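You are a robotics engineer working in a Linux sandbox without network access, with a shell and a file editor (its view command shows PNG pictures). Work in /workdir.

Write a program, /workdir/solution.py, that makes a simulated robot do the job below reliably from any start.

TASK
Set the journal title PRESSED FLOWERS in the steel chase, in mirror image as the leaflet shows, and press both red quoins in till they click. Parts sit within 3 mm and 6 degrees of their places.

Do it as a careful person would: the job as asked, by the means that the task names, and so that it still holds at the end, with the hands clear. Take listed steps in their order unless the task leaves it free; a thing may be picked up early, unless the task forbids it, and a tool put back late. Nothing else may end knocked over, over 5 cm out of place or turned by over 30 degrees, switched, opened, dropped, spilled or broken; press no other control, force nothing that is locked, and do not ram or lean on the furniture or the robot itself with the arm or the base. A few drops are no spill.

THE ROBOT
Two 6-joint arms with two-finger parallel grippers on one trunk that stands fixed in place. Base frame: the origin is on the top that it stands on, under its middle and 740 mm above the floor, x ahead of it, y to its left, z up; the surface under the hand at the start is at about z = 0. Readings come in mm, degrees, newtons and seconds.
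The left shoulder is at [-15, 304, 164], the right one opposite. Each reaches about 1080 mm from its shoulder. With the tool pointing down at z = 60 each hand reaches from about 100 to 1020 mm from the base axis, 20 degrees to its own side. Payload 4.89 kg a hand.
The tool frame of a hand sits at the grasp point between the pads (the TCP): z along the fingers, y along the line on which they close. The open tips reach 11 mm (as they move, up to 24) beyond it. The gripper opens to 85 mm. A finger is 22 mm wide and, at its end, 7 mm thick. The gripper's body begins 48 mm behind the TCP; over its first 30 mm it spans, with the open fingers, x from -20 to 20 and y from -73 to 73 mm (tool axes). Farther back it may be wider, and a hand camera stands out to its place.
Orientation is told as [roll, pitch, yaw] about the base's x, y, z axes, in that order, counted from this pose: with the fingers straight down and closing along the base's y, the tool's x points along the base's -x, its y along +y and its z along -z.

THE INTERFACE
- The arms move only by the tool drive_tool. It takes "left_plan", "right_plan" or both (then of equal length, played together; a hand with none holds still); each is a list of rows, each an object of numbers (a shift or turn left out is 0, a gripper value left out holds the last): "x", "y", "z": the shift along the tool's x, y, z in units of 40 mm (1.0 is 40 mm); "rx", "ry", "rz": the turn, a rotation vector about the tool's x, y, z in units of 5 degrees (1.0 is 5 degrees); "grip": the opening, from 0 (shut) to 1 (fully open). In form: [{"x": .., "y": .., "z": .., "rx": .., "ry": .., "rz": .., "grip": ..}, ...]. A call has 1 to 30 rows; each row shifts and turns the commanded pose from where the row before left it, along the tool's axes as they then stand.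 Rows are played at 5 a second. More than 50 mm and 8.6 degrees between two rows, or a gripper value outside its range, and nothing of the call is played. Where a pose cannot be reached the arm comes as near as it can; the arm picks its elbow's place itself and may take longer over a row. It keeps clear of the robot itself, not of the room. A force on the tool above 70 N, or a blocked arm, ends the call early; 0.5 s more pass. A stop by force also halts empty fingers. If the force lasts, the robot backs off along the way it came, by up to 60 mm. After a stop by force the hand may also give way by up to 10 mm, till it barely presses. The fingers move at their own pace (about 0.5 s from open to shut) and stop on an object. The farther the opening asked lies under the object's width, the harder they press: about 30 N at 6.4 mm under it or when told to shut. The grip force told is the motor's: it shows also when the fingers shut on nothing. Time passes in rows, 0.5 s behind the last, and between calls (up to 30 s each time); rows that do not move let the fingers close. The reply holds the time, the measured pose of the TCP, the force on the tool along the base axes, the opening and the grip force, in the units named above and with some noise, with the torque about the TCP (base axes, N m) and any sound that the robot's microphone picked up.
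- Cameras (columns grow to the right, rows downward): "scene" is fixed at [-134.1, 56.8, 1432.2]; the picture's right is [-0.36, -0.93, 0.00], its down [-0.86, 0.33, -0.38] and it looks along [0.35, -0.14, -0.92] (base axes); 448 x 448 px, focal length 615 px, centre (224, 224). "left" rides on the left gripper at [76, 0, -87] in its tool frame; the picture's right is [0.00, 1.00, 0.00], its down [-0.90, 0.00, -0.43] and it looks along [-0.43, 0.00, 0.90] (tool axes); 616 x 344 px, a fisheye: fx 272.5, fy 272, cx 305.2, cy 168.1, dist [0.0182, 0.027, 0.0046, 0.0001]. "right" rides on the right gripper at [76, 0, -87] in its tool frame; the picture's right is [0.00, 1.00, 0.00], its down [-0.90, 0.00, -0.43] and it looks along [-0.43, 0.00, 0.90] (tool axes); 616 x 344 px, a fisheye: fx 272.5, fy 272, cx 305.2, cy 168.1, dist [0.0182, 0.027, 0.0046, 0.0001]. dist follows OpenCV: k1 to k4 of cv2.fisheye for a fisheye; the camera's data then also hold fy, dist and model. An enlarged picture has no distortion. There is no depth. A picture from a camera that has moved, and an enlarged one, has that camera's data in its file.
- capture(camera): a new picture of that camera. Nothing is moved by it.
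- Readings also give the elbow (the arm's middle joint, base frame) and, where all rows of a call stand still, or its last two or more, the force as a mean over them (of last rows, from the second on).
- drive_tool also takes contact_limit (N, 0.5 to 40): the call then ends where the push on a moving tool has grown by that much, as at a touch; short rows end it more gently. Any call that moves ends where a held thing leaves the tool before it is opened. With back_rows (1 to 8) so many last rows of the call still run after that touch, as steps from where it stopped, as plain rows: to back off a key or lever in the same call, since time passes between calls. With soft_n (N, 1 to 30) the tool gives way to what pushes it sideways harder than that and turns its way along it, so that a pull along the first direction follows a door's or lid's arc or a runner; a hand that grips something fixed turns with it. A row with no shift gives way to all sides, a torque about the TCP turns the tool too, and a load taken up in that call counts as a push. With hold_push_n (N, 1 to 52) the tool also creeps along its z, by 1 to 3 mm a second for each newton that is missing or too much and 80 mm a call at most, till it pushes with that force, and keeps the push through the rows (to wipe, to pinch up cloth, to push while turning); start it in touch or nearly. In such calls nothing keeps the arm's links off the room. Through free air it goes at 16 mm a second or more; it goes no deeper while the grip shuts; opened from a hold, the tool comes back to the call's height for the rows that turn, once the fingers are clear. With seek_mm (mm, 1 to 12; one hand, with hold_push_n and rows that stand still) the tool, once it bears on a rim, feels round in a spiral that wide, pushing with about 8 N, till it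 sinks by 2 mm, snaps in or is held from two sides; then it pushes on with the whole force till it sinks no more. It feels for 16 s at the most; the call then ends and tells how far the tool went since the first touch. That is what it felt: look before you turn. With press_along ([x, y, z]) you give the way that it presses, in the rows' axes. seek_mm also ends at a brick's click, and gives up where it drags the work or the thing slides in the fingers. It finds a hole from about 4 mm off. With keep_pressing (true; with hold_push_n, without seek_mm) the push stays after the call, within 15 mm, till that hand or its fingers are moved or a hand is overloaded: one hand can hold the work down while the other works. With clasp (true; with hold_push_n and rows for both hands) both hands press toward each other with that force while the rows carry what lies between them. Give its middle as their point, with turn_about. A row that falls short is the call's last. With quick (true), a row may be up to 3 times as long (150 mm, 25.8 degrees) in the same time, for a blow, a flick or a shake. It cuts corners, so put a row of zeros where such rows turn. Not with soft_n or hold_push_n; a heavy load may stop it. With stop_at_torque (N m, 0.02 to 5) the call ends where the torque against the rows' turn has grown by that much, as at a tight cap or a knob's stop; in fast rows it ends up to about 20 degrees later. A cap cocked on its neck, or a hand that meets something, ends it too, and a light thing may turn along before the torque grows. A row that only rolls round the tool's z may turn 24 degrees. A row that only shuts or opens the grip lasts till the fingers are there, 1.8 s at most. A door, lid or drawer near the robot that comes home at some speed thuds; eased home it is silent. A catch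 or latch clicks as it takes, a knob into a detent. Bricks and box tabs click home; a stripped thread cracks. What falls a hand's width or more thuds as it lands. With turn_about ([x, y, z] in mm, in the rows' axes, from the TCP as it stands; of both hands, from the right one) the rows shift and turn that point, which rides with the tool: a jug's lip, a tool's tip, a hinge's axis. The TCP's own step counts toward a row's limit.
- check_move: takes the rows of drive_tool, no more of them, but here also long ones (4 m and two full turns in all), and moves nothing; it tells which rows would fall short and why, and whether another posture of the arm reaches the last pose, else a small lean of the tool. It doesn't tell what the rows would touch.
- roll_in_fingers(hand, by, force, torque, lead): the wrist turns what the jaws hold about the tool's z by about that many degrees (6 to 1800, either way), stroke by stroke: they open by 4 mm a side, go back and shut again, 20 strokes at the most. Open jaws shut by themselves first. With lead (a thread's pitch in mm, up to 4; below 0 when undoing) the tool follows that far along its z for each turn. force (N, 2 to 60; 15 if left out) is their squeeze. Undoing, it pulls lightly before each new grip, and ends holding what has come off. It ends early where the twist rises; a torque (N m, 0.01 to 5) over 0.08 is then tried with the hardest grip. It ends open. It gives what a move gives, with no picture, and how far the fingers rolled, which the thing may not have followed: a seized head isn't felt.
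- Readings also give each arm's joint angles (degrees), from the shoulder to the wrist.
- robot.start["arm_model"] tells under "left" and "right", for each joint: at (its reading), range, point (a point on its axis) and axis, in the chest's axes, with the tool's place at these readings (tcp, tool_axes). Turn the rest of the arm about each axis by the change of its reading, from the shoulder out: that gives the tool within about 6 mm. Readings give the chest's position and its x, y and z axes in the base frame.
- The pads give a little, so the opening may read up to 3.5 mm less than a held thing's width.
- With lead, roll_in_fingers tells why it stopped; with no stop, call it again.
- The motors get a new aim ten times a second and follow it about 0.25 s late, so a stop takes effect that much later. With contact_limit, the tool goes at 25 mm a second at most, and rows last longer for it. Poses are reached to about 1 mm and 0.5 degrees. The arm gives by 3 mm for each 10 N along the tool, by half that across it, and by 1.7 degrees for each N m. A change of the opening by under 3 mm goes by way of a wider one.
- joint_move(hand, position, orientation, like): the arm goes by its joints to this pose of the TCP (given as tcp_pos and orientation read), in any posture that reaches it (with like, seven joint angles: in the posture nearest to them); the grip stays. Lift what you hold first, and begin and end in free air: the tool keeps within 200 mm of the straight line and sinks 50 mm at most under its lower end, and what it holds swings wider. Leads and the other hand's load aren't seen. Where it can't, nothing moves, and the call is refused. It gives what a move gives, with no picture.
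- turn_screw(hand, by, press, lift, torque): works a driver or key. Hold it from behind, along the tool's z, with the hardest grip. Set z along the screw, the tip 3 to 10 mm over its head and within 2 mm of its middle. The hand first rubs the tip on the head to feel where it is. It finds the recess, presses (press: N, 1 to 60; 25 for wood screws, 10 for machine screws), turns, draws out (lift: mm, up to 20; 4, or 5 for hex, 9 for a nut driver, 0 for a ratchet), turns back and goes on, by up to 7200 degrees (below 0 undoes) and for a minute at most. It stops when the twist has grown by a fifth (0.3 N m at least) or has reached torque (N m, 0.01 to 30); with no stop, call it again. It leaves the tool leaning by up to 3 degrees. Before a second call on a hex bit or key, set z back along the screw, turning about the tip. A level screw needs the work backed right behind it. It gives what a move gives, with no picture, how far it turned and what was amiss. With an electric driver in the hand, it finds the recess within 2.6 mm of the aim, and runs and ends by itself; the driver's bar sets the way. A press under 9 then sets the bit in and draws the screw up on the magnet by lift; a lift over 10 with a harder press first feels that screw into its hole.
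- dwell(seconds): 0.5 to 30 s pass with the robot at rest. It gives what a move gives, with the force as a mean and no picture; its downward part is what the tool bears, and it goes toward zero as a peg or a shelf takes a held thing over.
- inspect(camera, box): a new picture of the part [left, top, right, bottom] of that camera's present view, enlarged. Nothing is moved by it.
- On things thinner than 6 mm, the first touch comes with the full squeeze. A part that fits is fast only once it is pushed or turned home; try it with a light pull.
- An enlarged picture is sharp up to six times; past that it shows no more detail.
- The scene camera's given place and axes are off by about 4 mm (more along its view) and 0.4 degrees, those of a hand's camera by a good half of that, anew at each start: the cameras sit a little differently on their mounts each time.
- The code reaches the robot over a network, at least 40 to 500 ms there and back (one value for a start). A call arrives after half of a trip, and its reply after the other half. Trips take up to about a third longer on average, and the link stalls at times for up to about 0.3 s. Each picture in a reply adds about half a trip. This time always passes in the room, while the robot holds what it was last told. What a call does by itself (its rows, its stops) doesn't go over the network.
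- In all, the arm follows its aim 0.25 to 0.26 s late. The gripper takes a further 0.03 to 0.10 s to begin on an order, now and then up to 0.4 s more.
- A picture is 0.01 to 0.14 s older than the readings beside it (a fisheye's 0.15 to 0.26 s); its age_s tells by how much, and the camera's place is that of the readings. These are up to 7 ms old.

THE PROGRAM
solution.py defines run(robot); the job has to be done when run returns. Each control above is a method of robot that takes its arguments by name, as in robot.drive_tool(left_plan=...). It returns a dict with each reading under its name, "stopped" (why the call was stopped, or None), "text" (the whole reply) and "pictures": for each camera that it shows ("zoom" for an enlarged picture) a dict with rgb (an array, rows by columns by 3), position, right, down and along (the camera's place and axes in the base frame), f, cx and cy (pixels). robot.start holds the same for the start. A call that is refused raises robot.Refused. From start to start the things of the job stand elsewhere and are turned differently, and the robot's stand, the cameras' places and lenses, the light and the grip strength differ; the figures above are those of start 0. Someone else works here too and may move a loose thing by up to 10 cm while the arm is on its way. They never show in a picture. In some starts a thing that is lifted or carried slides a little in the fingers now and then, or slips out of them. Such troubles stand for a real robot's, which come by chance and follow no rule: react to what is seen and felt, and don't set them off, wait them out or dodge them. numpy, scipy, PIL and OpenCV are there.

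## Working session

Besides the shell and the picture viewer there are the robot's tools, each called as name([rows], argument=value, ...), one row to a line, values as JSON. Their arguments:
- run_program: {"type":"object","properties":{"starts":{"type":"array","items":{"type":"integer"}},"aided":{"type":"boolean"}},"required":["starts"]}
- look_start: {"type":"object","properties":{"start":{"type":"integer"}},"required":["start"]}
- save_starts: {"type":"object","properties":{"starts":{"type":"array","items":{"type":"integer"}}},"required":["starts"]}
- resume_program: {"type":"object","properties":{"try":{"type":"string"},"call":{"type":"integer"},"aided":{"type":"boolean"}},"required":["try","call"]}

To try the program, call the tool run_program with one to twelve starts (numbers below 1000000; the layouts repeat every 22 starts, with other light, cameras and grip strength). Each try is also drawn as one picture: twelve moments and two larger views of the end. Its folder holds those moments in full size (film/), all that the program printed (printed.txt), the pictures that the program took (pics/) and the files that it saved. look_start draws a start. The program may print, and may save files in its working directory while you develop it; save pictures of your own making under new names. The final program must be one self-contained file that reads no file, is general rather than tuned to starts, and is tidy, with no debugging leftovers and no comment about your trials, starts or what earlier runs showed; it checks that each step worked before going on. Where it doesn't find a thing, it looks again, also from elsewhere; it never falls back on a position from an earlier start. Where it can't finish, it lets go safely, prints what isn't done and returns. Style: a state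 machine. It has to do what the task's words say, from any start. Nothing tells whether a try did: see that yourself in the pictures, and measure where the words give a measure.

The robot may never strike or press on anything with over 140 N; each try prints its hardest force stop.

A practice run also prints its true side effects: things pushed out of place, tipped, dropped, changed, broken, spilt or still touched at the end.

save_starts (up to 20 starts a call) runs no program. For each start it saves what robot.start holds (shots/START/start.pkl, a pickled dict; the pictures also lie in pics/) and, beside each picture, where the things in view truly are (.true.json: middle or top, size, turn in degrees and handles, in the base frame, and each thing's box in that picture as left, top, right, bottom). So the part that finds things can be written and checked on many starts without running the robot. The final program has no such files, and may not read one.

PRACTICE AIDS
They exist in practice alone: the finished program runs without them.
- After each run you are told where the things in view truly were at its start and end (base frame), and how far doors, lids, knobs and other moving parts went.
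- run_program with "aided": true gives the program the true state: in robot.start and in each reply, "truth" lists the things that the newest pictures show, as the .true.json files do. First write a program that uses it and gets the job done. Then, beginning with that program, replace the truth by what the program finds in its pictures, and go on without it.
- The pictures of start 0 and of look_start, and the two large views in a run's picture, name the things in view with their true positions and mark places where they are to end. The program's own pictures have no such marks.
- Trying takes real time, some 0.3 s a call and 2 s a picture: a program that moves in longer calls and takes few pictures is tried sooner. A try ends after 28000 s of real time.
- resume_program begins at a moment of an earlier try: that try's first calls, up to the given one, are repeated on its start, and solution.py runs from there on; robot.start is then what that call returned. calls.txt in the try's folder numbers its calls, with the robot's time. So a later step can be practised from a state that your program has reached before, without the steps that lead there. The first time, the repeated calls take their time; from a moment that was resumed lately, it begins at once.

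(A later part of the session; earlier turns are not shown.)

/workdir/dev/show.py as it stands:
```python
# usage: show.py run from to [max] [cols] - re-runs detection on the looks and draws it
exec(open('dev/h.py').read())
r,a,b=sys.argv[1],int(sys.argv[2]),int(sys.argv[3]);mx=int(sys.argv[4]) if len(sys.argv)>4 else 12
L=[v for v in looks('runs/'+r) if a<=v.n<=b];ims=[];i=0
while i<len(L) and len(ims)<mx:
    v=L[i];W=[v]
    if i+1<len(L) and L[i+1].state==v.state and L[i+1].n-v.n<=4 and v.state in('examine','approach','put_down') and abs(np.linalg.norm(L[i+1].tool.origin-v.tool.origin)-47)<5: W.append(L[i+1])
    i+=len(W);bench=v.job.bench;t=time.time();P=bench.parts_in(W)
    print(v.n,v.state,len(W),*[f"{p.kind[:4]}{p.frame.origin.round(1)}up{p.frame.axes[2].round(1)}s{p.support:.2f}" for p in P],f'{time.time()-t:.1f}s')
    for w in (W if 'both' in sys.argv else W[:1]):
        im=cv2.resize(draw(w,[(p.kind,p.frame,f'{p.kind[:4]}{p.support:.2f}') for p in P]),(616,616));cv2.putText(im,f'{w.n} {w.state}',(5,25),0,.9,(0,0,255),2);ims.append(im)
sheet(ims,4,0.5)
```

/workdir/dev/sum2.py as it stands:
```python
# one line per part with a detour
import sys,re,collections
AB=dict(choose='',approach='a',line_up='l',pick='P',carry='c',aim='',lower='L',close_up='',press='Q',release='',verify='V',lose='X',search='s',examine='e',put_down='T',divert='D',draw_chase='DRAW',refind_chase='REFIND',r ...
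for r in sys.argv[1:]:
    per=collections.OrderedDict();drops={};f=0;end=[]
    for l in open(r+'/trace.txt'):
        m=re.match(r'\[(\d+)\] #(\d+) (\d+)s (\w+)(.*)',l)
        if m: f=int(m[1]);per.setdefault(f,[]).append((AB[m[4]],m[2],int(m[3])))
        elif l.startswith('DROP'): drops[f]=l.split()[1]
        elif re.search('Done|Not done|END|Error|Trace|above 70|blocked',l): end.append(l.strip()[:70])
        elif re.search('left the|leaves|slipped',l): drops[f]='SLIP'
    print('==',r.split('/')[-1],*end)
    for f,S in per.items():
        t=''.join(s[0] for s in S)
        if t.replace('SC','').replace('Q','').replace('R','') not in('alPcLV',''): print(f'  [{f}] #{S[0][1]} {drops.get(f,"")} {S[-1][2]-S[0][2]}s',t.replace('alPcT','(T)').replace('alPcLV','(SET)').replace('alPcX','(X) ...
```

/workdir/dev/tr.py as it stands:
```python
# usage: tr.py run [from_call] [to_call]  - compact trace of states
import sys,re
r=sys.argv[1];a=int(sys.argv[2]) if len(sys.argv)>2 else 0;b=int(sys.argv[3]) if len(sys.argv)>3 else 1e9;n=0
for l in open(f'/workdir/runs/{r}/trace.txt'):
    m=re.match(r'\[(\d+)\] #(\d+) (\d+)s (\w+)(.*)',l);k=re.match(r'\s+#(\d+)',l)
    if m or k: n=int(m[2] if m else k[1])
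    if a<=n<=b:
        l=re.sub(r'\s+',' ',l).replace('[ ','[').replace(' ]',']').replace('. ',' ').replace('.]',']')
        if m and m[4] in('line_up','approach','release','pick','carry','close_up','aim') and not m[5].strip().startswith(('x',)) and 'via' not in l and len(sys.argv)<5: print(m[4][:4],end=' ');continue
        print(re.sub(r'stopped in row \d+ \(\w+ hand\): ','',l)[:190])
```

run_program(starts=[125,126,127,128,129,130,131,132,133,134,500140,731012])

```text
start 125: the program ran to its end; ended at 867 s after 624 calls; force stops 0; side effects: none; picture: runs/032_start125/film.png
truly, at the start (base frame, mm): steel chase middle [329.0, 77.0, 7.0], turned -78.0 degrees; letter p block middle [299.0, 223.0, 12.0], turned 109.0 degrees; letter r block middle [170.0, -41.0, 12.0], turned -52.0 degrees; letter e block middle [269.0, 321.0, 18.0], turned 17.0 degrees; letter s block middle [114.0, 208.0, 12.0], turned -155.0 degrees; letter s block middle [221.0, -219.0, 18.0], turned -140.0 degrees; letter e block middle [219.0, 44.0, 12.0], turned 160.0 degrees; letter d block middle [189.0, 189.0, 12.0], turned -155.0 degrees; wide spacer block middle [449.0, 69.0, 10.0], turned 26.0 degrees; letter f block middle [282.0, 277.0, 18.0], turned 154.0 degrees; letter l block middle [379.0, 277.0, 18.0], turned -48.0 degrees; letter o block middle [413.0, 463.0, 12.0], turned 172.0 degrees; letter w block middle [92.0, -140.0, 12.0], turned -169.0 degrees; letter e block middle [69.0, 259.0, 12.0], turned 84.0 degrees; letter r block middle [435.0, 175.0, 12.0], turned 173.0 degrees; letter s block middle [265.0, -128.0, 18.0], turned -38.0 degrees
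truly, at the end (base frame, mm): steel chase middle [330.0, 77.0, 7.0], turned -78.0 degrees; letter p block middle [367.0, 16.0, 16.0], turned -78.0 degrees; letter r block middle [364.0, 33.0, 16.0], turned -78.0 degrees; letter e block middle [304.0, 78.0, 16.0], turned -78.0 degrees; letter s block middle [297.0, 111.0, 16.0], turned -78.0 degrees; letter s block middle [354.0, 81.0, 16.0], turned -78.0 degrees; letter e block middle [360.0, 50.0, 16.0], turned -78.0 degrees; letter d block middle [348.0, 115.0, 16.0], turned -78.0 degrees; wide spacer block middle [344.0, 133.0, 14.0], turned 102.0 degrees; letter f block middle [319.0, 5.0, 16.0], turned -78.0 degrees; letter l block middle [315.0, 20.0, 16.0], turned -78.0 degrees; letter o block middle [312.0, 37.0, 16.0], turned 102.0 degrees; letter w block middle [308.0, 58.0, 16.0], turned -78.0 degrees; letter e block middle [351.0, 97.0, 16.0], turned -78.0 degrees; letter r block middle [301.0, 95.0, 16.0], turned -78.0 degrees; letter s block middle [357.0, 66.0, 16.0], turned -78.0 degrees
Done. 
END filled 18 real 1275s

start 126: the program ran to its end; ended at 1083 s after 653 calls; force stops 0; side effects: none; picture: runs/032_start126/film.png
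truly, at the start (base frame, mm): steel chase middle [199.0, 13.0, 7.0], turned 126.0 degrees; letter p block middle [395.0, 160.0, 12.0], turned -109.0 degrees; letter e block middle [313.0, 169.0, 12.0], turned -75.0 degrees; letter s block middle [335.0, 121.0, 12.0], turned 74.0 degrees; letter s block middle [292.0, -404.0, 12.0], turned -129.0 degrees; letter d block middle [364.0, 32.0, 12.0], turned 58.0 degrees; wide spacer block middle [351.0, -72.0, 10.0], turned 77.0 degrees; letter f block middle [425.0, -39.0, 12.0], turned -161.0 degrees; letter l block middle [403.0, 335.0, 18.0], turned -32.0 degrees; letter w block middle [234.0, -167.0, 18.0], turned 80.0 degrees; letter e block middle [427.0, 13.0, 12.0], turned 119.0 degrees; letter r block middle [438.0, 146.0, 12.0], turned 165.0 degrees; letter s block middle [434.0, 76.0, 12.0], turned 172.0 degrees; red quoin middle [303.0, -346.0, 11.0], turned -7.0 degrees; red quoin middle [362.0, -348.0, 11.0], turned 9.0 degrees; type leaflet middle [575.0, 60.0, 133.0], turned -90.0 degrees
truly, at the end (base frame, mm): steel chase middle [212.0, 13.0, 7.0], turned 125.0 degrees; letter p block middle [152.0, 54.0, 16.0], turned 125.0 degrees; letter r block middle [245.0, 8.0, 16.0], turned 125.0 degrees; letter e block middle [200.0, -14.0, 16.0], turned 125.0 degrees; letter s block middle [181.0, 13.0, 16.0], turned 125.0 degrees; letter s block middle [255.0, -5.0, 16.0], turned 125.0 degrees; letter e block middle [236.0, 23.0, 16.0], turned 125.0 degrees; letter d block middle [210.0, -28.0, 16.0], turned 125.0 degrees; wide spacer block middle [221.0, -43.0, 14.0], turned 125.0 degrees; letter f block middle [193.0, 84.0, 16.0], turned 125.0 degrees; letter l block middle [201.0, 71.0, 16.0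], turned 125.0 degrees; letter o block middle [211.0, 57.0, 16.0], turned 125.0 degrees; letter w block middle [224.0, 40.0, 16.0], turned 125.0 degrees; letter e block middle [173.0, 26.0, 16.0], turned 125.0 degrees; letter r block middle [163.0, 40.0, 16.0], turned 125.0 degrees; letter s block middle [191.0, 0.0, 16.0], turned 125.0 degrees
Done. 
END filled 18 real 1471s

start 127: the program ran to its end; ended at 778 s after 606 calls; force stops 0; side effects: none; picture: runs/032_start127/film.png
truly, at the start (base frame, mm): steel chase middle [333.0, -90.0, 7.0], turned 88.0 degrees; letter p block middle [438.0, 79.0, 12.0], turned 112.0 degrees; letter r block middle [214.0, -516.0, 12.0], turned 94.0 degrees; letter e block middle [450.0, 21.0, 12.0], turned 34.0 degrees; letter s block middle [442.0, -42.0, 12.0], turned -24.0 degrees; letter s block middle [440.0, -465.0, 12.0], turned 134.0 degrees; letter e block middle [126.0, -48.0, 12.0], turned 178.0 degrees; letter d block middle [329.0, 107.0, 18.0], turned 57.0 degrees; wide spacer block middle [202.0, -203.0, 10.0], turned -90.0 degrees; letter f block middle [154.0, -202.0, 12.0], turned -6.0 degrees; letter l block middle [159.0, 238.0, 12.0], turned -129.0 degrees; letter o block middle [170.0, -90.0, 12.0], turned -31.0 degrees; letter w block middle [441.0, -231.0, 12.0], turned 90.0 degrees; letter e block middle [400.0, 314.0, 12.0], turned -154.0 degrees; letter r block middle [226.0, -108.0, 12.0], turned 5.0 degrees; letter s block middle [436.0, -170.0, 12.0], turned 170.0 degrees
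truly, at the end (base frame, mm): steel chase middle [333.0, -88.0, 7.0], turned 88.0 degrees; letter p block middle [310.0, -20.0, 16.0], turned 88.0 degrees; letter r block middle [357.0, -113.0, 16.0], turned 88.0 degrees; letter e block middle [308.0, -103.0, 16.0], turned 88.0 degrees; letter s block middle [356.0, -130.0, 16.0], turned 88.0 degrees; letter s block middle [308.0, -71.0, 16.0], turned 88.0 degrees; letter e block middle [357.0, -95.0, 16.0], turned 88.0 degrees; letter d block middle [307.0, -121.0, 16.0], turned 88.0 degrees; wide spacer block middle [306.0, -139.0, 14.0], turned -92.0 degrees; letter f block middle [360.0, -21.0, 16.0], turned 88.0 degrees; letter l block middle [359.0, -36.0, 16.0], turned 88.0 degrees; letter o block middle [359.0, -53.0, 16.0], turned -92.0 degrees; letter w block middle [359.0, -75.0, 16.0], turned 88.0 degrees; letter e block middle [309.0, -55.0, 16.0], turned 88.0 degrees; letter r block middle [310.0, -37.0, 16.0], turned 88.0 degrees; letter s block middle [307.0, -87.0, 16.0], turned 88.0 degrees
Done. 
END filled 18 real 1239s

start 128: the program ran to its end; ended at 1637 s after 738 calls; force stops 0; side effects: none; picture: runs/032_start128/film.png
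truly, at the start (base frame, mm): steel chase middle [289.0, -8.0, 7.0], turned -91.0 degrees; letter p block middle [152.0, 133.0, 12.0], turned 112.0 degrees; letter r block middle [449.0, -47.0, 12.0], turned 174.0 degrees; letter e block middle [440.0, 176.0, 12.0], turned -40.0 degrees; letter s block middle [182.0, 12.0, 12.0], turned -27.0 degrees; letter s block middle [367.0, -237.0, 18.0], turned -90.0 degrees; letter e block middle [386.0, 68.0, 12.0], turned -42.0 degrees; letter d block middle [345.0, 181.0, 18.0], turned 79.0 degrees; wide spacer block middle [221.0, -430.0, 10.0], turned -99.0 degrees; letter f block middle [438.0, 61.0, 12.0], turned -165.0 degrees; letter l block middle [284.0, 242.0, 18.0], turned -14.0 degrees; letter o block middle [351.0, 121.0, 12.0], turned 16.0 degrees; letter w block middle [381.0, -111.0, 12.0], turned 142.0 degrees; letter e block middle [210.0, 281.0, 18.0], turned -52.0 degrees; letter r block middle [68.0, 171.0, 12.0], turned -138.0 degrees; letter s block middle [136.0, -172.0, 12.0], turned 100.0 degrees
truly, at the end (base frame, mm): steel chase middle [285.0, -10.0, 7.0], turned -91.0 degrees; letter p block middle [308.0, -78.0, 16.0], turned -91.0 degrees; letter r block middle [260.0, 14.0, 16.0], turned -91.0 degrees; letter e block middle [309.0, -43.0, 16.0], turned -91.0 degrees; letter s block middle [309.0, -27.0, 16.0], turned -91.0 degrees; letter s block middle [310.0, -11.0, 16.0], turned -91.0 degrees; letter e block middle [310.0, 5.0, 16.0], turned -91.0 degrees; letter d block middle [311.0, 23.0, 16.0], turned -91.0 degrees; wide spacer block middle [311.0, 42.0, 14.0], turned -91.0 degrees; letter f block middle [259.0, -78.0, 16.0], turned -91.0 degrees; letter l block middle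 [259.0, -62.0, 16.0], turned -91.0 degrees; letter o block middle [259.0, -45.0, 16.0], turned 89.0 degrees; letter w block middle [260.0, -23.0, 16.0], turned -91.0 degrees; letter e block middle [260.0, -3.0, 16.0], turned -91.0 degrees; letter r block middle [309.0, -60.0, 16.0], turned -91.0 degrees; letter s block middle [261.0, 31.0, 16.0], turned -91.0 degrees
Not done (found no quoin within reach). Still to be set: quoin
END filled 17 real 2375s

start 129: the program ran to its end; ended at 699 s after 559 calls; force stops 0; side effects: none; picture: runs/032_start129/film.png
truly, at the start (base frame, mm): steel chase middle [300.0, 10.0, 7.0], turned -90.0 degrees; letter p block middle [419.0, 70.0, 12.0], turned -4.0 degrees; letter e block middle [345.0, 201.0, 18.0], turned -91.0 degrees; letter s block middle [406.0, -28.0, 12.0], turned -89.0 degrees; letter s block middle [386.0, -79.0, 12.0], turned -53.0 degrees; letter e block middle [420.0, 406.0, 12.0], turned -132.0 degrees; letter d block middle [123.0, 266.0, 12.0], turned 175.0 degrees; wide spacer block middle [241.0, -329.0, 16.0], turned -8.0 degrees; letter f block middle [291.0, -123.0, 12.0], turned -163.0 degrees; letter l block middle [368.0, 410.0, 12.0], turned 76.0 degrees; letter o block middle [415.0, 11.0, 12.0], turned 163.0 degrees; letter w block middle [212.0, -238.0, 18.0], turned -51.0 degrees; letter e block middle [216.0, -126.0, 12.0], turned 22.0 degrees; letter r block middle [387.0, 223.0, 18.0], turned 24.0 degrees; letter s block middle [331.0, -184.0, 18.0], turned 44.0 degrees; narrow spacer block middle [376.0, -370.0, 10.0], turned 115.0 degrees
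truly, at the end (base frame, mm): steel chase middle [300.0, 10.0, 7.0], turned -90.0 degrees; letter p block middle [324.0, -58.0, 16.0], turned -90.0 degrees; letter r block middle [274.0, 33.0, 16.0], turned -90.0 degrees; letter e block middle [324.0, -23.0, 16.0], turned -90.0 degrees; letter s block middle [324.0, -7.0, 16.0], turned -90.0 degrees; letter s block middle [324.0, 9.0, 16.0], turned -90.0 degrees; letter e block middle [325.0, 25.0, 16.0], turned -90.0 degrees; letter d block middle [325.0, 43.0, 16.0], turned -90.0 degrees; wide spacer block middle [324.0, 61.0, 14.0], turned 90.0 degrees; letter f block middle [275.0, -59.0, 16.0], turned -90.0 degrees; letter l block middle [275.0, -44.0, 16.0], turned -90.0 degrees; letter o block middle [275.0, -26.0, 16.0], turned 90.0 degrees; letter w block middle [274.0, -5.0, 16.0], turned -90.0 degrees; letter e block middle [275.0, 16.0, 16.0], turned -90.0 degrees; letter r block middle [325.0, -41.0, 16.0], turned -90.0 degrees; letter s block middle [274.0, 50.0, 16.0], turned -90.0 degrees
Done. 
END filled 18 real 1108s

start 130: the program ran to its end; ended at 752 s after 619 calls; force stops 0; side effects: none; picture: runs/032_start130/film.png
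truly, at the start (base frame, mm): steel chase middle [315.0, -3.0, 7.0], turned 82.0 degrees; letter p block middle [439.0, 93.0, 12.0], turned -141.0 degrees; letter r block middle [74.0, -179.0, 12.0], turned 133.0 degrees; letter e block middle [170.0, 121.0, 12.0], turned -89.0 degrees; letter s block middle [138.0, -77.0, 12.0], turned -59.0 degrees; letter s block middle [515.0, -337.0, 12.0], turned 154.0 degrees; letter e block middle [238.0, 261.0, 18.0], turned 118.0 degrees; letter d block middle [182.0, 82.0, 12.0], turned 3.0 degrees; wide spacer block middle [451.0, -269.0, 10.0], turned 4.0 degrees; letter f block middle [311.0, 303.0, 18.0], turned 91.0 degrees; letter l block middle [174.0, 28.0, 12.0], turned 157.0 degrees; letter o block middle [463.0, 326.0, 12.0], turned 10.0 degrees; letter w block middle [437.0, -49.0, 12.0], turned 92.0 degrees; letter e block middle [432.0, 35.0, 12.0], turned 137.0 degrees; letter r block middle [202.0, 210.0, 18.0], turned 35.0 degrees; letter s block middle [432.0, -111.0, 12.0], turned 26.0 degrees
truly, at the end (base frame, mm): steel chase middle [314.0, -3.0, 7.0], turned 82.0 degrees; letter p block middle [300.0, 68.0, 16.0], turned 82.0 degrees; letter r block middle [335.0, -29.0, 16.0], turned 81.0 degrees; letter e block middle [294.0, 33.0, 16.0], turned 81.0 degrees; letter s block middle [333.0, -46.0, 16.0], turned 81.0 degrees; letter s block middle [290.0, 1.0, 16.0], turned 81.0 degrees; letter e block middle [339.0, -12.0, 16.0], turned 81.0 degrees; letter d block middle [285.0, -32.0, 16.0], turned 81.0 degrees; wide spacer block middle [282.0, -51.0, 14.0], turned 81.0 degrees; letter f block middle [349.0, 61.0, 16.0], turned 82.0 degrees; letter l block middle [347.0, 46.0, 16.0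], turned 82.0 degrees; letter o block middle [344.0, 29.0, 16.0], turned 82.0 degrees; letter w block middle [341.0, 8.0, 16.0], turned 81.0 degrees; letter e block middle [287.0, -15.0, 16.0], turned 81.0 degrees; letter r block middle [297.0, 51.0, 16.0], turned 82.0 degrees; letter s block middle [292.0, 17.0, 16.0], turned 81.0 degrees
Done. 
END filled 18 real 1219s

start 131: the program ran to its end; ended at 812 s after 624 calls; force stops 0; side effects: none; picture: runs/032_start131/film.png
truly, at the start (base frame, mm): steel chase middle [232.0, 56.0, 7.0], turned 23.0 degrees; letter p block middle [207.0, 199.0, 12.0], turned 174.0 degrees; letter r block middle [140.0, -192.0, 12.0], turned 29.0 degrees; letter e block middle [441.0, 199.0, 12.0], turned 105.0 degrees; letter s block middle [128.0, -99.0, 12.0], turned -136.0 degrees; letter s block middle [417.0, 10.0, 12.0], turned 87.0 degrees; letter e block middle [447.0, 271.0, 12.0], turned 140.0 degrees; letter d block middle [284.0, 477.0, 12.0], turned -97.0 degrees; wide spacer block middle [502.0, -146.0, 10.0], turned 43.0 degrees; letter f block middle [392.0, 177.0, 12.0], turned -137.0 degrees; letter o block middle [406.0, 128.0, 12.0], turned -4.0 degrees; letter w block middle [214.0, -299.0, 12.0], turned -61.0 degrees; letter e block middle [251.0, 192.0, 12.0], turned 118.0 degrees; letter r block middle [461.0, 411.0, 12.0], turned -75.0 degrees; letter s block middle [409.0, 51.0, 12.0], turned 127.0 degrees; narrow spacer block middle [457.0, -229.0, 10.0], turned 61.0 degrees
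truly, at the end (base frame, mm): steel chase middle [233.0, 61.0, 7.0], turned 25.0 degrees; letter p block middle [285.0, 112.0, 16.0], turned 25.0 degrees; letter r block middle [223.0, 28.0, 16.0], turned 24.0 degrees; letter e block middle [209.0, 77.0, 16.0], turned 25.0 degrees; letter s block middle [207.0, 22.0, 16.0], turned 24.0 degrees; letter s block middle [224.0, 84.0, 16.0], turned 25.0 degrees; letter e block middle [253.0, 97.0, 16.0], turned 25.0 degrees; letter d block middle [193.0, 70.0, 16.0], turned 25.0 degrees; wide spacer block middle [176.0, 62.0, 14.0], turned 25.0 degrees; letter f block middle [306.0, 67.0, 16.0], turned 25.0 degrees; letter l block middle [292.0, 60.0, 16.0], turned 25.0 degrees; letter o block middle [276.0, 53.0, 16.0], turned 24.0 degrees; letter w block middle [257.0, 44.0, 16.0], turned 24.0 degrees; letter e block middle [238.0, 35.0, 16.0], turned 24.0 degrees; letter r block middle [269.0, 104.0, 16.0], turned 25.0 degrees; letter s block middle [238.0, 90.0, 16.0], turned 25.0 degrees
Done. 
END filled 18 real 1266s

start 132: the program ran to its end; ended at 783 s after 609 calls; force stops 0; side effects: none; picture: runs/032_start132/film.png
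truly, at the start (base frame, mm): steel chase middle [295.0, -50.0, 7.0], turned 80.0 degrees; letter p block middle [137.0, -2.0, 12.0], turned -50.0 degrees; letter r block middle [264.0, -349.0, 18.0], turned 176.0 degrees; letter e block middle [385.0, 88.0, 12.0], turned -105.0 degrees; letter s block middle [168.0, -106.0, 12.0], turned -3.0 degrees; letter e block middle [400.0, -4.0, 12.0], turned 38.0 degrees; letter d block middle [138.0, -55.0, 12.0], turned 43.0 degrees; wide spacer block middle [432.0, -118.0, 10.0], turned -111.0 degrees; letter f block middle [256.0, 85.0, 12.0], turned -56.0 degrees; letter o block middle [470.0, 209.0, 12.0], turned 178.0 degrees; letter w block middle [439.0, -263.0, 12.0], turned 173.0 degrees; letter e block middle [261.0, 166.0, 18.0], turned -168.0 degrees; letter r block middle [394.0, 43.0, 12.0], turned -168.0 degrees; letter s block middle [426.0, -166.0, 12.0], turned 52.0 degrees; narrow spacer block middle [276.0, -262.0, 16.0], turned 113.0 degrees; red quoin middle [452.0, -423.0, 11.0], turned 83.0 degrees
truly, at the end (base frame, mm): steel chase middle [295.0, -49.0, 7.0], turned 80.0 degrees; letter p block middle [282.0, 22.0, 16.0], turned 80.0 degrees; letter r block middle [315.0, -77.0, 16.0], turned 80.0 degrees; letter e block middle [276.0, -13.0, 16.0], turned 80.0 degrees; letter s block middle [273.0, -29.0, 16.0], turned 80.0 degrees; letter s block middle [312.0, -93.0, 16.0], turned 80.0 degrees; letter e block middle [267.0, -60.0, 16.0], turned 80.0 degrees; letter d block middle [264.0, -78.0, 16.0], turned 80.0 degrees; wide spacer block middle [261.0, -96.0, 14.0], turned -100.0 degrees; letter f block middle [331.0, 14.0, 16.0], turned 80.0 degrees; letter l block middle [328.0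, -1.0, 16.0], turned 80.0 degrees; letter o block middle [325.0, -18.0, 16.0], turned -100.0 degrees; letter w block middle [321.0, -40.0, 16.0], turned 80.0 degrees; letter e block middle [318.0, -60.0, 16.0], turned 80.0 degrees; letter r block middle [278.0, 4.0, 16.0], turned 80.0 degrees; letter s block middle [271.0, -44.0, 16.0], turned 80.0 degrees
Done. 
END filled 18 real 1230s

start 133: the program ran to its end; ended at 859 s after 621 calls; force stops 0; side effects: none; picture: runs/032_start133/film.png
truly, at the start (base frame, mm): steel chase middle [266.0, -41.0, 7.0], turned -7.0 degrees; letter e block middle [430.0, 275.0, 12.0], turned -29.0 degrees; letter s block middle [409.0, -95.0, 12.0], turned 82.0 degrees; letter s block middle [155.0, -181.0, 12.0], turned -176.0 degrees; letter e block middle [176.0, 100.0, 12.0], turned -8.0 degrees; letter d block middle [362.0, 123.0, 12.0], turned 14.0 degrees; wide spacer block middle [364.0, -142.0, 10.0], turned 68.0 degrees; letter f block middle [217.0, 111.0, 12.0], turned -61.0 degrees; letter l block middle [383.0, 392.0, 12.0], turned 45.0 degrees; letter o block middle [233.0, 236.0, 18.0], turned 144.0 degrees; letter w block middle [213.0, -397.0, 12.0], turned 127.0 degrees; letter e block middle [276.0, 170.0, 18.0], turned -146.0 degrees; letter r block middle [413.0, 23.0, 12.0], turned 122.0 degrees; narrow spacer block middle [245.0, -218.0, 16.0], turned 37.0 degrees; red quoin middle [197.0, -137.0, 11.0], turned 169.0 degrees; red quoin middle [386.0, -225.0, 17.0], turned -55.0 degrees
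truly, at the end (base frame, mm): steel chase middle [266.0, -41.0, 7.0], turned -7.0 degrees; letter p block middle [336.0, -25.0, 16.0], turned -7.0 degrees; letter r block middle [240.0, -63.0, 16.0], turned -7.0 degrees; letter e block middle [253.0, -14.0, 16.0], turned -7.0 degrees; letter s block middle [285.0, -18.0, 16.0], turned -7.0 degrees; letter s block middle [269.0, -16.0, 16.0], turned -7.0 degrees; letter e block middle [302.0, -20.0, 16.0], turned -7.0 degrees; letter d block middle [235.0, -12.0, 16.0], turned -7.0 degrees; wide spacer block middle [217.0, -10.0, 14.0], turned 173.0 degrees; letter f block middle [331.0, -74.0, 16.0], turned -7.0 degrees; letter l block middle [316.0, -72.0, 16.0], turned -7.0 degrees; letter o block middle [299.0, -70.0, 16.0], turned 173.0 degrees; letter w block middle [277.0, -68.0, 16.0], turned -7.0 degrees; letter e block middle [257.0, -65.0, 16.0], turned -7.0 degrees; letter r block middle [319.0, -22.0, 16.0], turned -7.0 degrees; letter s block middle [223.0, -61.0, 16.0], turned -7.0 degrees
Done. 
END filled 18 real 1304s

start 134: the program ran to its end; ended at 686 s after 538 calls; force stops 0; side effects: none; picture: runs/032_start134/film.png
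truly, at the start (base frame, mm): steel chase middle [337.0, -5.0, 7.0], turned 91.0 degrees; letter p block middle [123.0, -14.0, 12.0], turned 116.0 degrees; letter r block middle [351.0, -131.0, 12.0], turned -108.0 degrees; letter e block middle [134.0, 176.0, 12.0], turned 142.0 degrees; letter s block middle [509.0, -243.0, 12.0], turned -73.0 degrees; letter s block middle [459.0, -294.0, 12.0], turned 55.0 degrees; letter e block middle [223.0, 280.0, 18.0], turned 137.0 degrees; letter d block middle [433.0, -101.0, 12.0], turned 45.0 degrees; wide spacer block middle [190.0, 89.0, 10.0], turned 71.0 degrees; letter f block middle [437.0, -21.0, 12.0], turned 59.0 degrees; letter l block middle [188.0, -31.0, 12.0], turned 114.0 degrees; letter o block middle [441.0, 247.0, 12.0], turned -168.0 degrees; letter w block middle [348.0, -426.0, 12.0], turned -77.0 degrees; letter e block middle [452.0, 356.0, 12.0], turned 93.0 degrees; letter r block middle [331.0, 233.0, 18.0], turned 97.0 degrees; letter s block middle [363.0, -297.0, 18.0], turned 20.0 degrees
truly, at the end (base frame, mm): steel chase middle [337.0, -5.0, 7.0], turned 91.0 degrees; letter p block middle [311.0, 62.0, 16.0], turned 91.0 degrees; letter r block middle [312.0, 45.0, 16.0], turned 91.0 degrees; letter e block middle [313.0, -21.0, 16.0], turned 91.0 degrees; letter s block middle [363.0, -45.0, 16.0], turned 91.0 degrees; letter s block middle [312.0, 11.0, 16.0], turned 91.0 degrees; letter e block middle [363.0, -11.0, 16.0], turned 91.0 degrees; letter d block middle [313.0, -39.0, 16.0], turned 91.0 degrees; wide spacer block middle [313.0, -57.0, 14.0], turned 91.0 degrees; letter f block middle [361.0, 64.0, 16.0], turned 91.0 degrees; letter l block middle [361.0, 49.0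, 16.0], turned 91.0 degrees; letter o block middle [361.0, 31.0, 16.0], turned -89.0 degrees; letter w block middle [362.0, 10.0, 16.0], turned 91.0 degrees; letter e block middle [312.0, 28.0, 16.0], turned 91.0 degrees; letter r block middle [363.0, -28.0, 16.0], turned 91.0 degrees; letter s block middle [312.0, -5.0, 16.0], turned 91.0 degrees
Done. 
END filled 18 real 1159s

start 500140: the program ran to its end; ended at 732 s after 525 calls; force stops 0; side effects: none; picture: runs/032_start500140/film.png
truly, at the start (base frame, mm): steel chase middle [264.0, 63.0, 7.0], turned -89.0 degrees; letter p block middle [420.0, 363.0, 12.0], turned -95.0 degrees; letter r block middle [435.0, -285.0, 12.0], turned 111.0 degrees; letter e block middle [356.0, 118.0, 12.0], turned -70.0 degrees; letter s block middle [133.0, -37.0, 12.0], turned 171.0 degrees; letter s block middle [100.0, -150.0, 12.0], turned -105.0 degrees; letter e block middle [210.0, 245.0, 18.0], turned -173.0 degrees; letter d block middle [208.0, 187.0, 12.0], turned 3.0 degrees; wide spacer block middle [367.0, -17.0, 10.0], turned -57.0 degrees; letter f block middle [390.0, 173.0, 12.0], turned -150.0 degrees; letter l block middle [142.0, 125.0, 12.0], turned 116.0 degrees; letter o block middle [287.0, 366.0, 18.0], turned 180.0 degrees; letter w block middle [386.0, 74.0, 12.0], turned -51.0 degrees; letter e block middle [176.0, -21.0, 12.0], turned -13.0 degrees; letter r block middle [332.0, 264.0, 18.0], turned 31.0 degrees; letter s block middle [224.0, -142.0, 18.0], turned -173.0 degrees
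truly, at the end (base frame, mm): steel chase middle [264.0, 63.0, 7.0], turned -89.0 degrees; letter p block middle [290.0, -5.0, 16.0], turned -89.0 degrees; letter r block middle [238.0, 85.0, 16.0], turned -89.0 degrees; letter e block middle [290.0, 30.0, 16.0], turned -89.0 degrees; letter s block middle [238.0, 102.0, 16.0], turned -89.0 degrees; letter s block middle [290.0, 46.0, 16.0], turned -89.0 degrees; letter e block middle [239.0, 68.0, 16.0], turned -89.0 degrees; letter d block middle [289.0, 96.0, 16.0], turned -89.0 degrees; wide spacer block middle [288.0, 115.0, 14.0], turned -89.0 degrees; letter f block middle [241.0, -6.0, 16.0], turned -89.0 degrees; letter l block middle [240.0, 9.0, 16.0], turned -89.0 degrees; letter o block middle [240.0, 26.0, 16.0], turned -89.0 degrees; letter w block middle [239.0, 48.0, 16.0], turned -89.0 degrees; letter e block middle [289.0, 79.0, 16.0], turned -89.0 degrees; letter r block middle [290.0, 13.0, 16.0], turned -89.0 degrees; letter s block middle [289.0, 62.0, 16.0], turned -89.0 degrees
Done. 
END filled 18 real 1135s

start 731012: the program ran to its end; ended at 1523 s after 701 calls; force stops 0; side effects: none; picture: runs/032_start731012/film.png
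truly, at the start (base frame, mm): steel chase middle [289.0, -8.0, 7.0], turned -91.0 degrees; letter p block middle [152.0, 133.0, 12.0], turned 112.0 degrees; letter r block middle [449.0, -47.0, 12.0], turned 174.0 degrees; letter e block middle [440.0, 176.0, 12.0], turned -40.0 degrees; letter s block middle [182.0, 12.0, 12.0], turned -27.0 degrees; letter s block middle [367.0, -237.0, 18.0], turned -90.0 degrees; letter e block middle [386.0, 68.0, 12.0], turned -42.0 degrees; letter d block middle [345.0, 181.0, 18.0], turned 79.0 degrees; wide spacer block middle [221.0, -430.0, 10.0], turned -99.0 degrees; letter f block middle [438.0, 61.0, 12.0], turned -165.0 degrees; letter l block middle [284.0, 242.0, 18.0], turned -14.0 degrees; letter o block middle [351.0, 121.0, 12.0], turned 16.0 degrees; letter w block middle [381.0, -111.0, 12.0], turned 142.0 degrees; letter e block middle [210.0, 281.0, 18.0], turned -52.0 degrees; letter r block middle [68.0, 171.0, 12.0], turned -138.0 degrees; letter s block middle [136.0, -172.0, 12.0], turned 100.0 degrees
truly, at the end (base frame, mm): steel chase middle [289.0, -8.0, 7.0], turned -91.0 degrees; letter p block middle [312.0, -76.0, 16.0], turned -91.0 degrees; letter r block middle [264.0, 16.0, 16.0], turned -91.0 degrees; letter e block middle [313.0, -41.0, 16.0], turned -91.0 degrees; letter s block middle [313.0, -25.0, 16.0], turned -91.0 degrees; letter s block middle [313.0, -9.0, 16.0], turned -91.0 degrees; letter e block middle [314.0, 7.0, 16.0], turned -91.0 degrees; letter d block middle [314.0, 25.0, 16.0], turned -91.0 degrees; wide spacer block middle [314.0, 43.0, 14.0], turned -91.0 degrees; letter f block middle [262.0, -76.0, 16.0], turned -91.0 degrees; letter l block middle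 [263.0, -61.0, 16.0], turned -91.0 degrees; letter o block middle [263.0, -43.0, 16.0], turned 89.0 degrees; letter w block middle [264.0, -22.0, 16.0], turned -91.0 degrees; letter e block middle [264.0, -1.0, 16.0], turned -91.0 degrees; letter r block middle [313.0, -59.0, 16.0], turned -91.0 degrees; letter s block middle [264.0, 33.0, 16.0], turned -91.0 degrees
Not done (found no quoin within reach). Still to be set: quoin
END filled 17 real 2219s
```

```bash
cd /workdir; python3 dev/sum2.py runs/032_* | grep -v "s (T)(SET)$\|(T)alPcLQV$" | cut -c1-160; python3 dev/tr.py 032_start128 590 680 | grep -v "choose $" | cut -c1-170 | head -40; python3 dev/tr.py 032_start731012 540 625 | grep "\[17\|#6" | grep -v "choose $" | cut -c1-170 | head -12
```

```text
== 032_start125 Done. END filled 18 real 1275s
  [11] #337  74s (SET)lPcLVlPcLV
  [14] #459  86s (T)as(SET)
== 032_start126 Done. END filled 18 real 1471s
  [0] #0  184s SCDRAW(SET)
  [16] #548  98s RalPcDcTalPcLQV
== 032_start127 Done. END filled 18 real 1239s
  [8] #248  63s alP(T)(SET)
== 032_start128 Not done (found no quoin within reach). Still to be set: quoin END filled 17 real 2375s
  [0] #0  141s SC(SET)lPcLV
  [17] #549  877s alPalPalalPalalPalPessssssssssssssssssssssssss
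== 032_start129 Done. END filled 18 real 1108s
  [7] #238  77s alP(T)(SET)
== 032_start130 Done. END filled 18 real 1219s
== 032_start131 Done. END filled 18 real 1266s
  [10] #343  65s (SET)lPcLV
  [17] #561  60s alPcDcTalPcLQV
== 032_start132 Done. END filled 18 real 1230s
  [0] #0  129s SCal(T)(SET)
  [7] #253  37s al(SET)
  [13] #400  60s al(T)(SET)
  [16] #516  40s RasalPcLQV
  [17] #558  51s alPcLQVlPcLQV
== 032_start133 Done. END filled 18 real 1304s
  [0] #0  145s SC(T)(SET)
  [8] #269  34s as(SET)
  [13] #412  111s sssssss(T)(SET)
== 032_start134 Done. END filled 18 real 1159s
  [0] #0  131s SC(T)(SET)
  [12] #347  57s al(T)(SET)
== 032_start500140 Done. END filled 18 real 1135s
  [13] #364  47s as(SET)
== 032_start731012 Not done (found no quoin within reach). Still to be set: quoin END filled 17 real 2219s
  [5] #169  39s as(SET)
  [17] #508  820s alPalPalPalPalPalPalPessssssssssssssssssssssssss
[17] #590 784s choose quoin [212.99 -363.06 10.5] s0.83 right [0 -34 -155] op25.8 via [230 -260 10.5] 
appr [17] #598 795s line_up quoin [213.37 -363.66 10.5] s0.87 right [0 44 25] op25.8 via [230 -260 10.5] cpu5 
appr [17] #606 810s line_up quoin [212.63 -363.01 10.5] s0.90 right [0 44 25] op25.8 via [230 -260 10.5] cpu6 
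 #608 touch pos [227.4, -355.7, 35.6] F [1.0, -0.4, 1.7] op 26.1 
pick [17] #609 821s choose quoin [212.63 -363.01 10.5] s0.90 right [0 -44 -155] op25.8 via [230 -260 10.5] cpu6 
appr [17] #617 836s line_up quoin [212.64 -363.58 10.5] s0.78 right [0 -44 -154] op25.8 via [230 -260 10.5] cpu6 
 #619 touch pos [228.9, -355.8, 35.6] F [1.2, 0.7, 1.5] op 26.1 
pick [17] #620 846s choose cpu25 
[17] #620 877s examine quoi:1 | 
[17] #628 877s choose cpu26 
[17] #628 908s search | 
[17] #632 908s choose cpu25 
[17] #632 939s search | 
[17] #635 939s choose cpu24 
[17] #635 978s search | 
[17] #643 978s choose cpu22 
[17] #643 1010s search | 
[17] #652 1010s choose cpu22 
[17] #652 1036s search | 
[17] #655 1036s choose cpu21 
[17] #655 1059s search | 
[17] #658 1059s choose cpu22 
[17] #658 1085s search | 
[17] #661 1085s choose cpu21 
[17] #661 1109s search | 
[17] #664 1109s choose cpu22 
[17] #664 1133s search | 
[17] #667 1133s choose cpu22 
[17] #667 1158s search | 
[17] #670 1158s choose cpu24 
[17] #670 1191s search | 
[17] #676 1191s choose cpu23 
[17] #676 1218s search | 
[17] #680 1218s choose cpu23 
[17] #680 1244s search | 
[17] #541 724s choose quoin [212.6 -362.78 10.5] s0.89 right [0 -34 -154] op25.8 via [230 -260 10.5] 
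appr [17] #549 736s line_up quoin [213.12 -362.95 10.5] s0.86 right [0 -34 -155] op25.8 via [230 -260 10.5] 
pick [17] #552 743s choose quoin [213.12 -362.95 10.5] s0.86 right [0 -12 -155] op25.8 via [230 -260 10.5] 
appr [17] #560 749s line_up quoin [212.87 -363.55 10.5] s0.86 right [0 -12 -156] op25.8 via [230 -260 10.5] 
pick [17] #566 760s choose quoin [212.87 -363.55 10.5] s0.86 right [0 44 24] op25.8 via [230 -260 10.5] cpu5 
appr [17] #574 774s line_up quoin [212.25 -363.71 10.5] s0.82 right [0 44 25] op25.8 via [230 -260 10.5] cpu5 
pick [17] #577 784s choose quoin [212.25 -363.71 10.5] s0.82 right [0 -44 -155] op25.8 via [230 -260 10.5] cpu5 
appr [17] #585 799s line_up quoin [213.11 -363.6 10.5] s0.84 right [0 -44 -156] op25.8 via [230 -260 10.5] cpu5 
pick [17] #588 809s choose cpu24 
[17] #588 839s examine quoi:1 | 
[17] #596 839s choose cpu23 
[17] #596 866s search | 
```

```bash
cd /workdir && python3 dev/tr.py 032_start128 549 590 | cut -c1-170; python3 dev/tr.py 032_start731012 508 541 | cut -c1-170;  python3 dev/tr.py 026_start40 520 700 | grep -A12 "^\[17\]" | head -14 | cut -c1-170; python3 dev/show.py 032_start128 549 628 8 >/dev/null
```

```text
[17] #549 729s choose quoin [212.01 -363.28 10.5] s0.79 right [0 24 25] op25.8 via [230 -260 10.5] 
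appr [17] #557 737s line_up quoin [212.85 -362.95 10.5] s0.80 right [0 24 25] op25.8 via [230 -260 10.5] 
 #559 touch pos [221.0, -359.2, 37.2] F [0.3, 0.0, 0.8] op 26.1 
pick [17] #560 743s choose quoin [212.85 -362.95 10.5] s0.80 right [0 -24 -155] op25.8 via [230 -260 10.5] 
appr [17] #568 752s line_up quoin [213.3 -363.61 10.5] s0.90 right [0 -24 -155] op25.8 via [230 -260 10.5] 
 #570 touch pos [223.0, -359.1, 37.2] F [0.7, 0.5, 0.7] op 26.1 
pick [17] #571 759s choose quoin [213.3 -363.61 10.5] s0.90 right [0 -12 -155] op25.8 via [230 -260 10.5] 
appr [17] #579 767s line_up quoin [213.27 -363.48 10.5] s0.90 right [-0 34 25] op25.8 via [230 -260 10.5] 
appr [17] #587 778s line_up quoin [212.99 -363.06 10.5] s0.83 right [-0 34 25] op25.8 via [230 -260 10.5] 
 #589 touch pos [225.2, -356.7, 37.0] F [-0.1, -0.6, 0.6] op 26.1 
pick [17] #590 784s choose quoin [212.99 -363.06 10.5] s0.83 right [0 -34 -155] op25.8 via [230 -260 10.5] 
appr 
[17] #508 675s choose quoin [212.5 -362.47 10.5] s0.76 right [0 24 27] op25.8 via [230 -260 10.5] 
appr [17] #516 684s line_up quoin [212.57 -362.7 10.5] s0.82 right [-0 24 25] op25.8 via [230 -260 10.5] 
 #518 touch pos [223.2, -358.6, 37.2] F [0.7, -0.6, 0.7] op 25.9 
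pick [17] #519 690s choose quoin [212.57 -362.7 10.5] s0.82 right [0 -24 -155] op25.8 via [230 -260 10.5] 
appr [17] #527 700s line_up quoin [213.24 -363.17 10.5] s0.86 right [0 -24 -155] op25.8 via [230 -260 10.5] 
 #529 touch pos [223.0, -359.2, 37.2] F [-0.7, 0.5, 0.9] op 25.9 
pick [17] #530 706s choose quoin [213.24 -363.17 10.5] s0.86 right [0 34 25] op25.8 via [230 -260 10.5] 
appr [17] #538 717s line_up quoin [212.6 -362.78 10.5] s0.89 right [0 34 26] op25.8 via [230 -260 10.5] 
 #540 touch pos [225.2, -356.6, 36.9] F [0.3, -0.4, 1.7] op 25.9 
pick [17] #541 724s choose quoin [212.6 -362.78 10.5] s0.89 right [0 -34 -154] op25.8 via [230 -260 10.5] 
appr 
[17] #527 713s choose quoin [213.43 -361.9 10.5] s0.78 right [0 24 26] op25.8 via [230 -260 10.5] 
appr [17] #535 723s line_up quoin [213.9 -361.72 10.5] s0.88 right [-0 24 25] op25.8 via [230 -260 10.5] 
 #537 touch pos [223.6, -356.2, 35.5] F [0.1, 0.3, -0.1] op 26.0 
pick [17] #538 731s choose quoin [213.9 -361.72 10.5] s0.88 right [0 -24 -155] op25.8 via [230 -260 10.5] 
appr [17] #546 743s line_up quoin [213.68 -362.16 10.5] s0.89 right [0 -24 -154] op25.8 via [230 -260 10.5] 
 #548 touch pos [222.5, -357.1, 36.0] F [0.2, -0.6, 0.7] op 26.0 
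pick [17] #549 752s choose quoin [213.68 -362.16 10.5] s0.89 right [0 34 26] op25.8 via [230 -260 10.5] cpu4 
appr [17] #557 766s line_up quoin [213.85 -361.81 10.5] s0.91 right [0 34 26] op25.8 via [230 -260 10.5] cpu5 
 #560 touch pos [226.5, -355.3, 31.6] F [0.7, -0.2, 0.8] op 26.2 
 #562 None pos [227.7, -354.9, 36.9] F [0.6, -0.9, 12.0] op 15.1 
pick  held s0.80 d[3.78 1.61 0.64] rot[0 -0 -4.69] 
carr  #568 touch pos [246.2, -270.1, 42.0] F [1.2, -0.6, 0.6] op 14.3 
[17] #566 794s put_down | 
[17] #577 794s choose quoin [229.55 -261.07 16.5] s0.79 right [0 0 -121] op36.0 
```

View /workdir/dev/v.png

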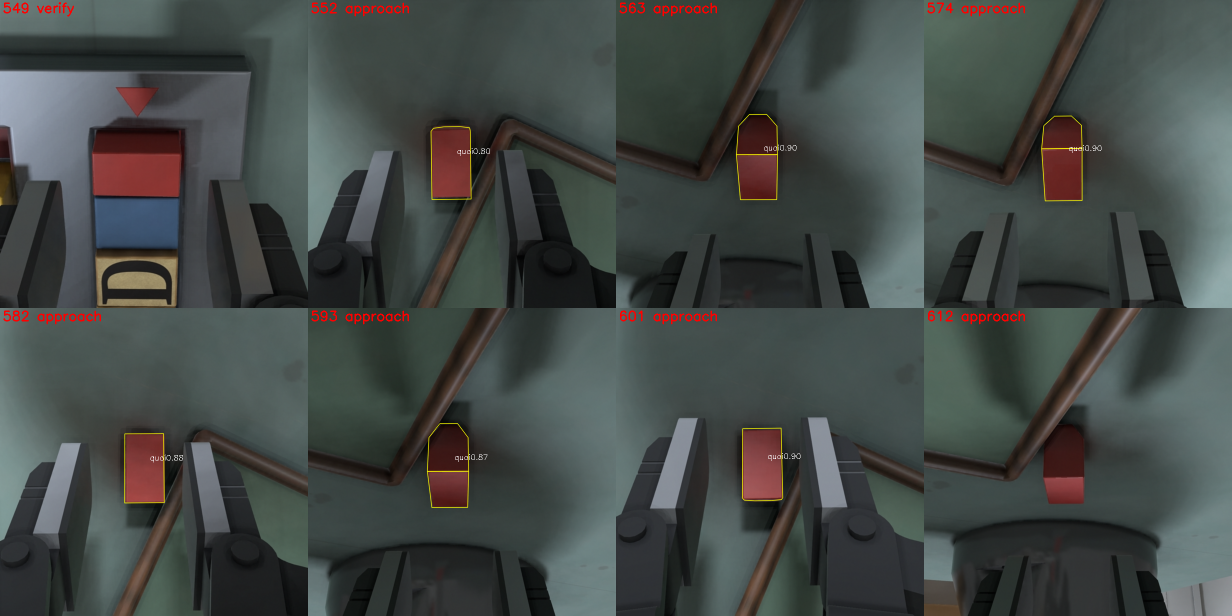

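```bash
cd /workdir && python3 dev/tr.py 032_start132 570 606 | cut -c1-170; echo; python3 dev/tr.py 032_start125 345 400 | cut -c1-150; echo;  python3 dev/tr.py 032_start131 350 378 | cut -c1-150; echo; python3 dev/tr.py 032_start128 70 92 | cut -c1-150; grep -h "held s0.[0-5]" runs/03[12]_*/trace.txt
```

```text
carr aim  #580 touch pos [306.4, -128.4, 40.4] F [-0.7, -1.4, -2.2] op 24.1 ['heard: snap'] ['heard'] 
[17] #577 744s lower off [-0.81 0.69 0.55] F[-1.5 0.45 -2.2] 
 #581 None pos [306.6, -128.2, 40.4] F [-4.0, -6.5, 6.4] op 24.1 
[17] #580 746s press off [-0.58 0.53 0.55] F[-7.08 2.84 6.4] 
 #582 None pos [306.6, -128.1, 40.3] F [-0.4, -0.3, 0.4] op 31.9 ['heard: pop'] ['heard'] 
rele [17] #583 749s verify quoin s0.50 chase d[0.04 0.16 0] d[0 0 0] 
line  #590 None pos [306.4, -127.9, 40.2] F [1.4, -1.5, 0.6] op 23.9 ['heard: snap'] ['heard'] 
 #591 None pos [306.3, -127.0, 81.3] F [-0.3, 0.8, 1.1] op 23.9 ['heard: pop'] ['heard'] 
pick  held s0.82 d[0.3 0.64 -0.51] rot[-0 0 -0.14] 
carr aim  #598 touch pos [306.3, -128.0, 40.0] F [-3.0, -0.7, -1.3] op 23.9 ['heard: snap'] ['heard'] 
[17] #595 766s lower off [-0.87 -0.02 0.4] F[-1.21 2.83 -1.3] 
 #599 None pos [306.3, -127.9, 40.0] F [-4.4, -5.5, 7.3] op 23.9 
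[17] #598 766s press off [-0.77 -0 0.4] F[-6.17 3.39 7.3] 
rele [17] #601 770s verify quoin s0.50 chase d[-0.28 0.13 0] d[0 0 0] 
[18] #603 770s choose 
[18] #603 773s review amiss [] empty [] 
Done 
[18] #606 782s finish 
END filled 18 real 1230s 

aim  #351 touch pos [306.8, 63.9, 47.2] F [-1.2, 0.1, -0.3] op 24.0 
[11] #348 497s lower off [-0.47 0.32 1.17] F[-0.41 -1.04 6.3] 
 #354 touch pos [307.2, 63.5, 40.4] F [-1.0, -0.1, 3.1] op 24.0 
clos rele [11] #356 502s verify W s0.95 chase d[0.01 0.14 0] d[-3.03 0.26 0] 
line pick  held s0.97 d[0.65 0.31 -1.22] rot[-0 0.33 0.02] 
carr aim  #370 touch pos [307.0, 64.2, 39.8] F [-0.2, -0.6, -0.6] op 24.1 
[11] #367 519s lower off [-0.68 0.15 1.11] F[0.55 -0.31 -0.6] 
 #372 touch pos [307.1, 63.3, 40.0] F [-0.7, -0.6, -0.6] op 24.1 
clos rele [11] #374 524s verify W s0.95 chase d[-0.23 0.13 0] d[-3.5 0.25 0] 
line pick  held s0.97 d[0.81 -0.64 -1.46] rot[-0 0.25 -0.07] 
carr aim  #388 touch pos [306.8, 63.7, 40.9] F [0.8, 0.7, 0.2] op 24.1 
[11] #385 542s lower off [0.14 0.05 1.45] F[-0.53 0.92 0.2] 
clos rele [11] #392 547s verify W s0.95 chase d[-0.4 -0.23 0] d[-0.4 -0 0] 
[12] #394 547s choose E [269.13 321.43 17.5] s0.97 left [0 0 -73] op28.5 via [230 220 11.5] 
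appr [12] #397 554s line_up E [269.45 320.89 17.5] s0.90 left [0 0 -73] op28.5 via [230 220 11.5] 
pick  held s0.97 d[1.44 0.41 -1.96] rot[0 0.79 0.06] 

carr aim  #360 touch pos [264.9, 47.6, 47.0] F [0.5, 0.0, 0.5] op 24.1 
 #361 touch pos [264.2, 46.9, 46.3] F [-0.3, -0.7, -0.3] op 24.1 
 #362 None pos [264.0, 47.8, 39.5] F [0.3, -4.0, 5.7] op 24.1 ['the right tool went since the first touch: [-0.7, 0.8, -0.2]'] ['the right tool went s
[10] #356 494s lower off [0 1.23 0.75] F[-1.32 -3.79 5.7] 
 #364 touch pos [265.1, 48.2, 39.5] F [-0.8, -1.5, 3.9] op 24.1 
clos rele [10] #366 499s verify O s0.94 chase d[4.11 0.54 0] d[-7.18 0.24 0] 
line pick  held s0.98 d[0.41 0.99 -0.77] rot[0 -0.24 0.43] 
carr aim [10] #377 515s lower off [0.15 -0.29 0.99] F[-0.41 0.3 0.7] 

aim  #76 touch pos [313.6, -67.5, 47.3] F [0.2, 0.2, 0.7] op 24.2 
 #77 touch pos [313.1, -67.6, 46.6] F [-0.6, 0.0, 0.5] op 24.2 
 #78 None pos [311.2, -64.0, 39.6] F [4.8, -3.1, 5.1] op 24.2 ['the left tool went since the first touch: [-1.9, 3.8, 0.0]'] ['the left tool went sinc
[0] #71 116s lower off [-2.7 -1.63 0.92] F[3 4.86 5.1] 
 #80 touch pos [311.3, -67.8, 39.7] F [-0.9, -1.1, 0.3] op 24.2 
clos rele [0] #82 122s verify P s0.97 chase d[2.32 -0.58 0] d[-3.66 -0.35 0] 
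line pick  held s0.98 d[-0.45 -0.11 -1.23] rot[-0 -0.19 0.8] 
carr aim 
```

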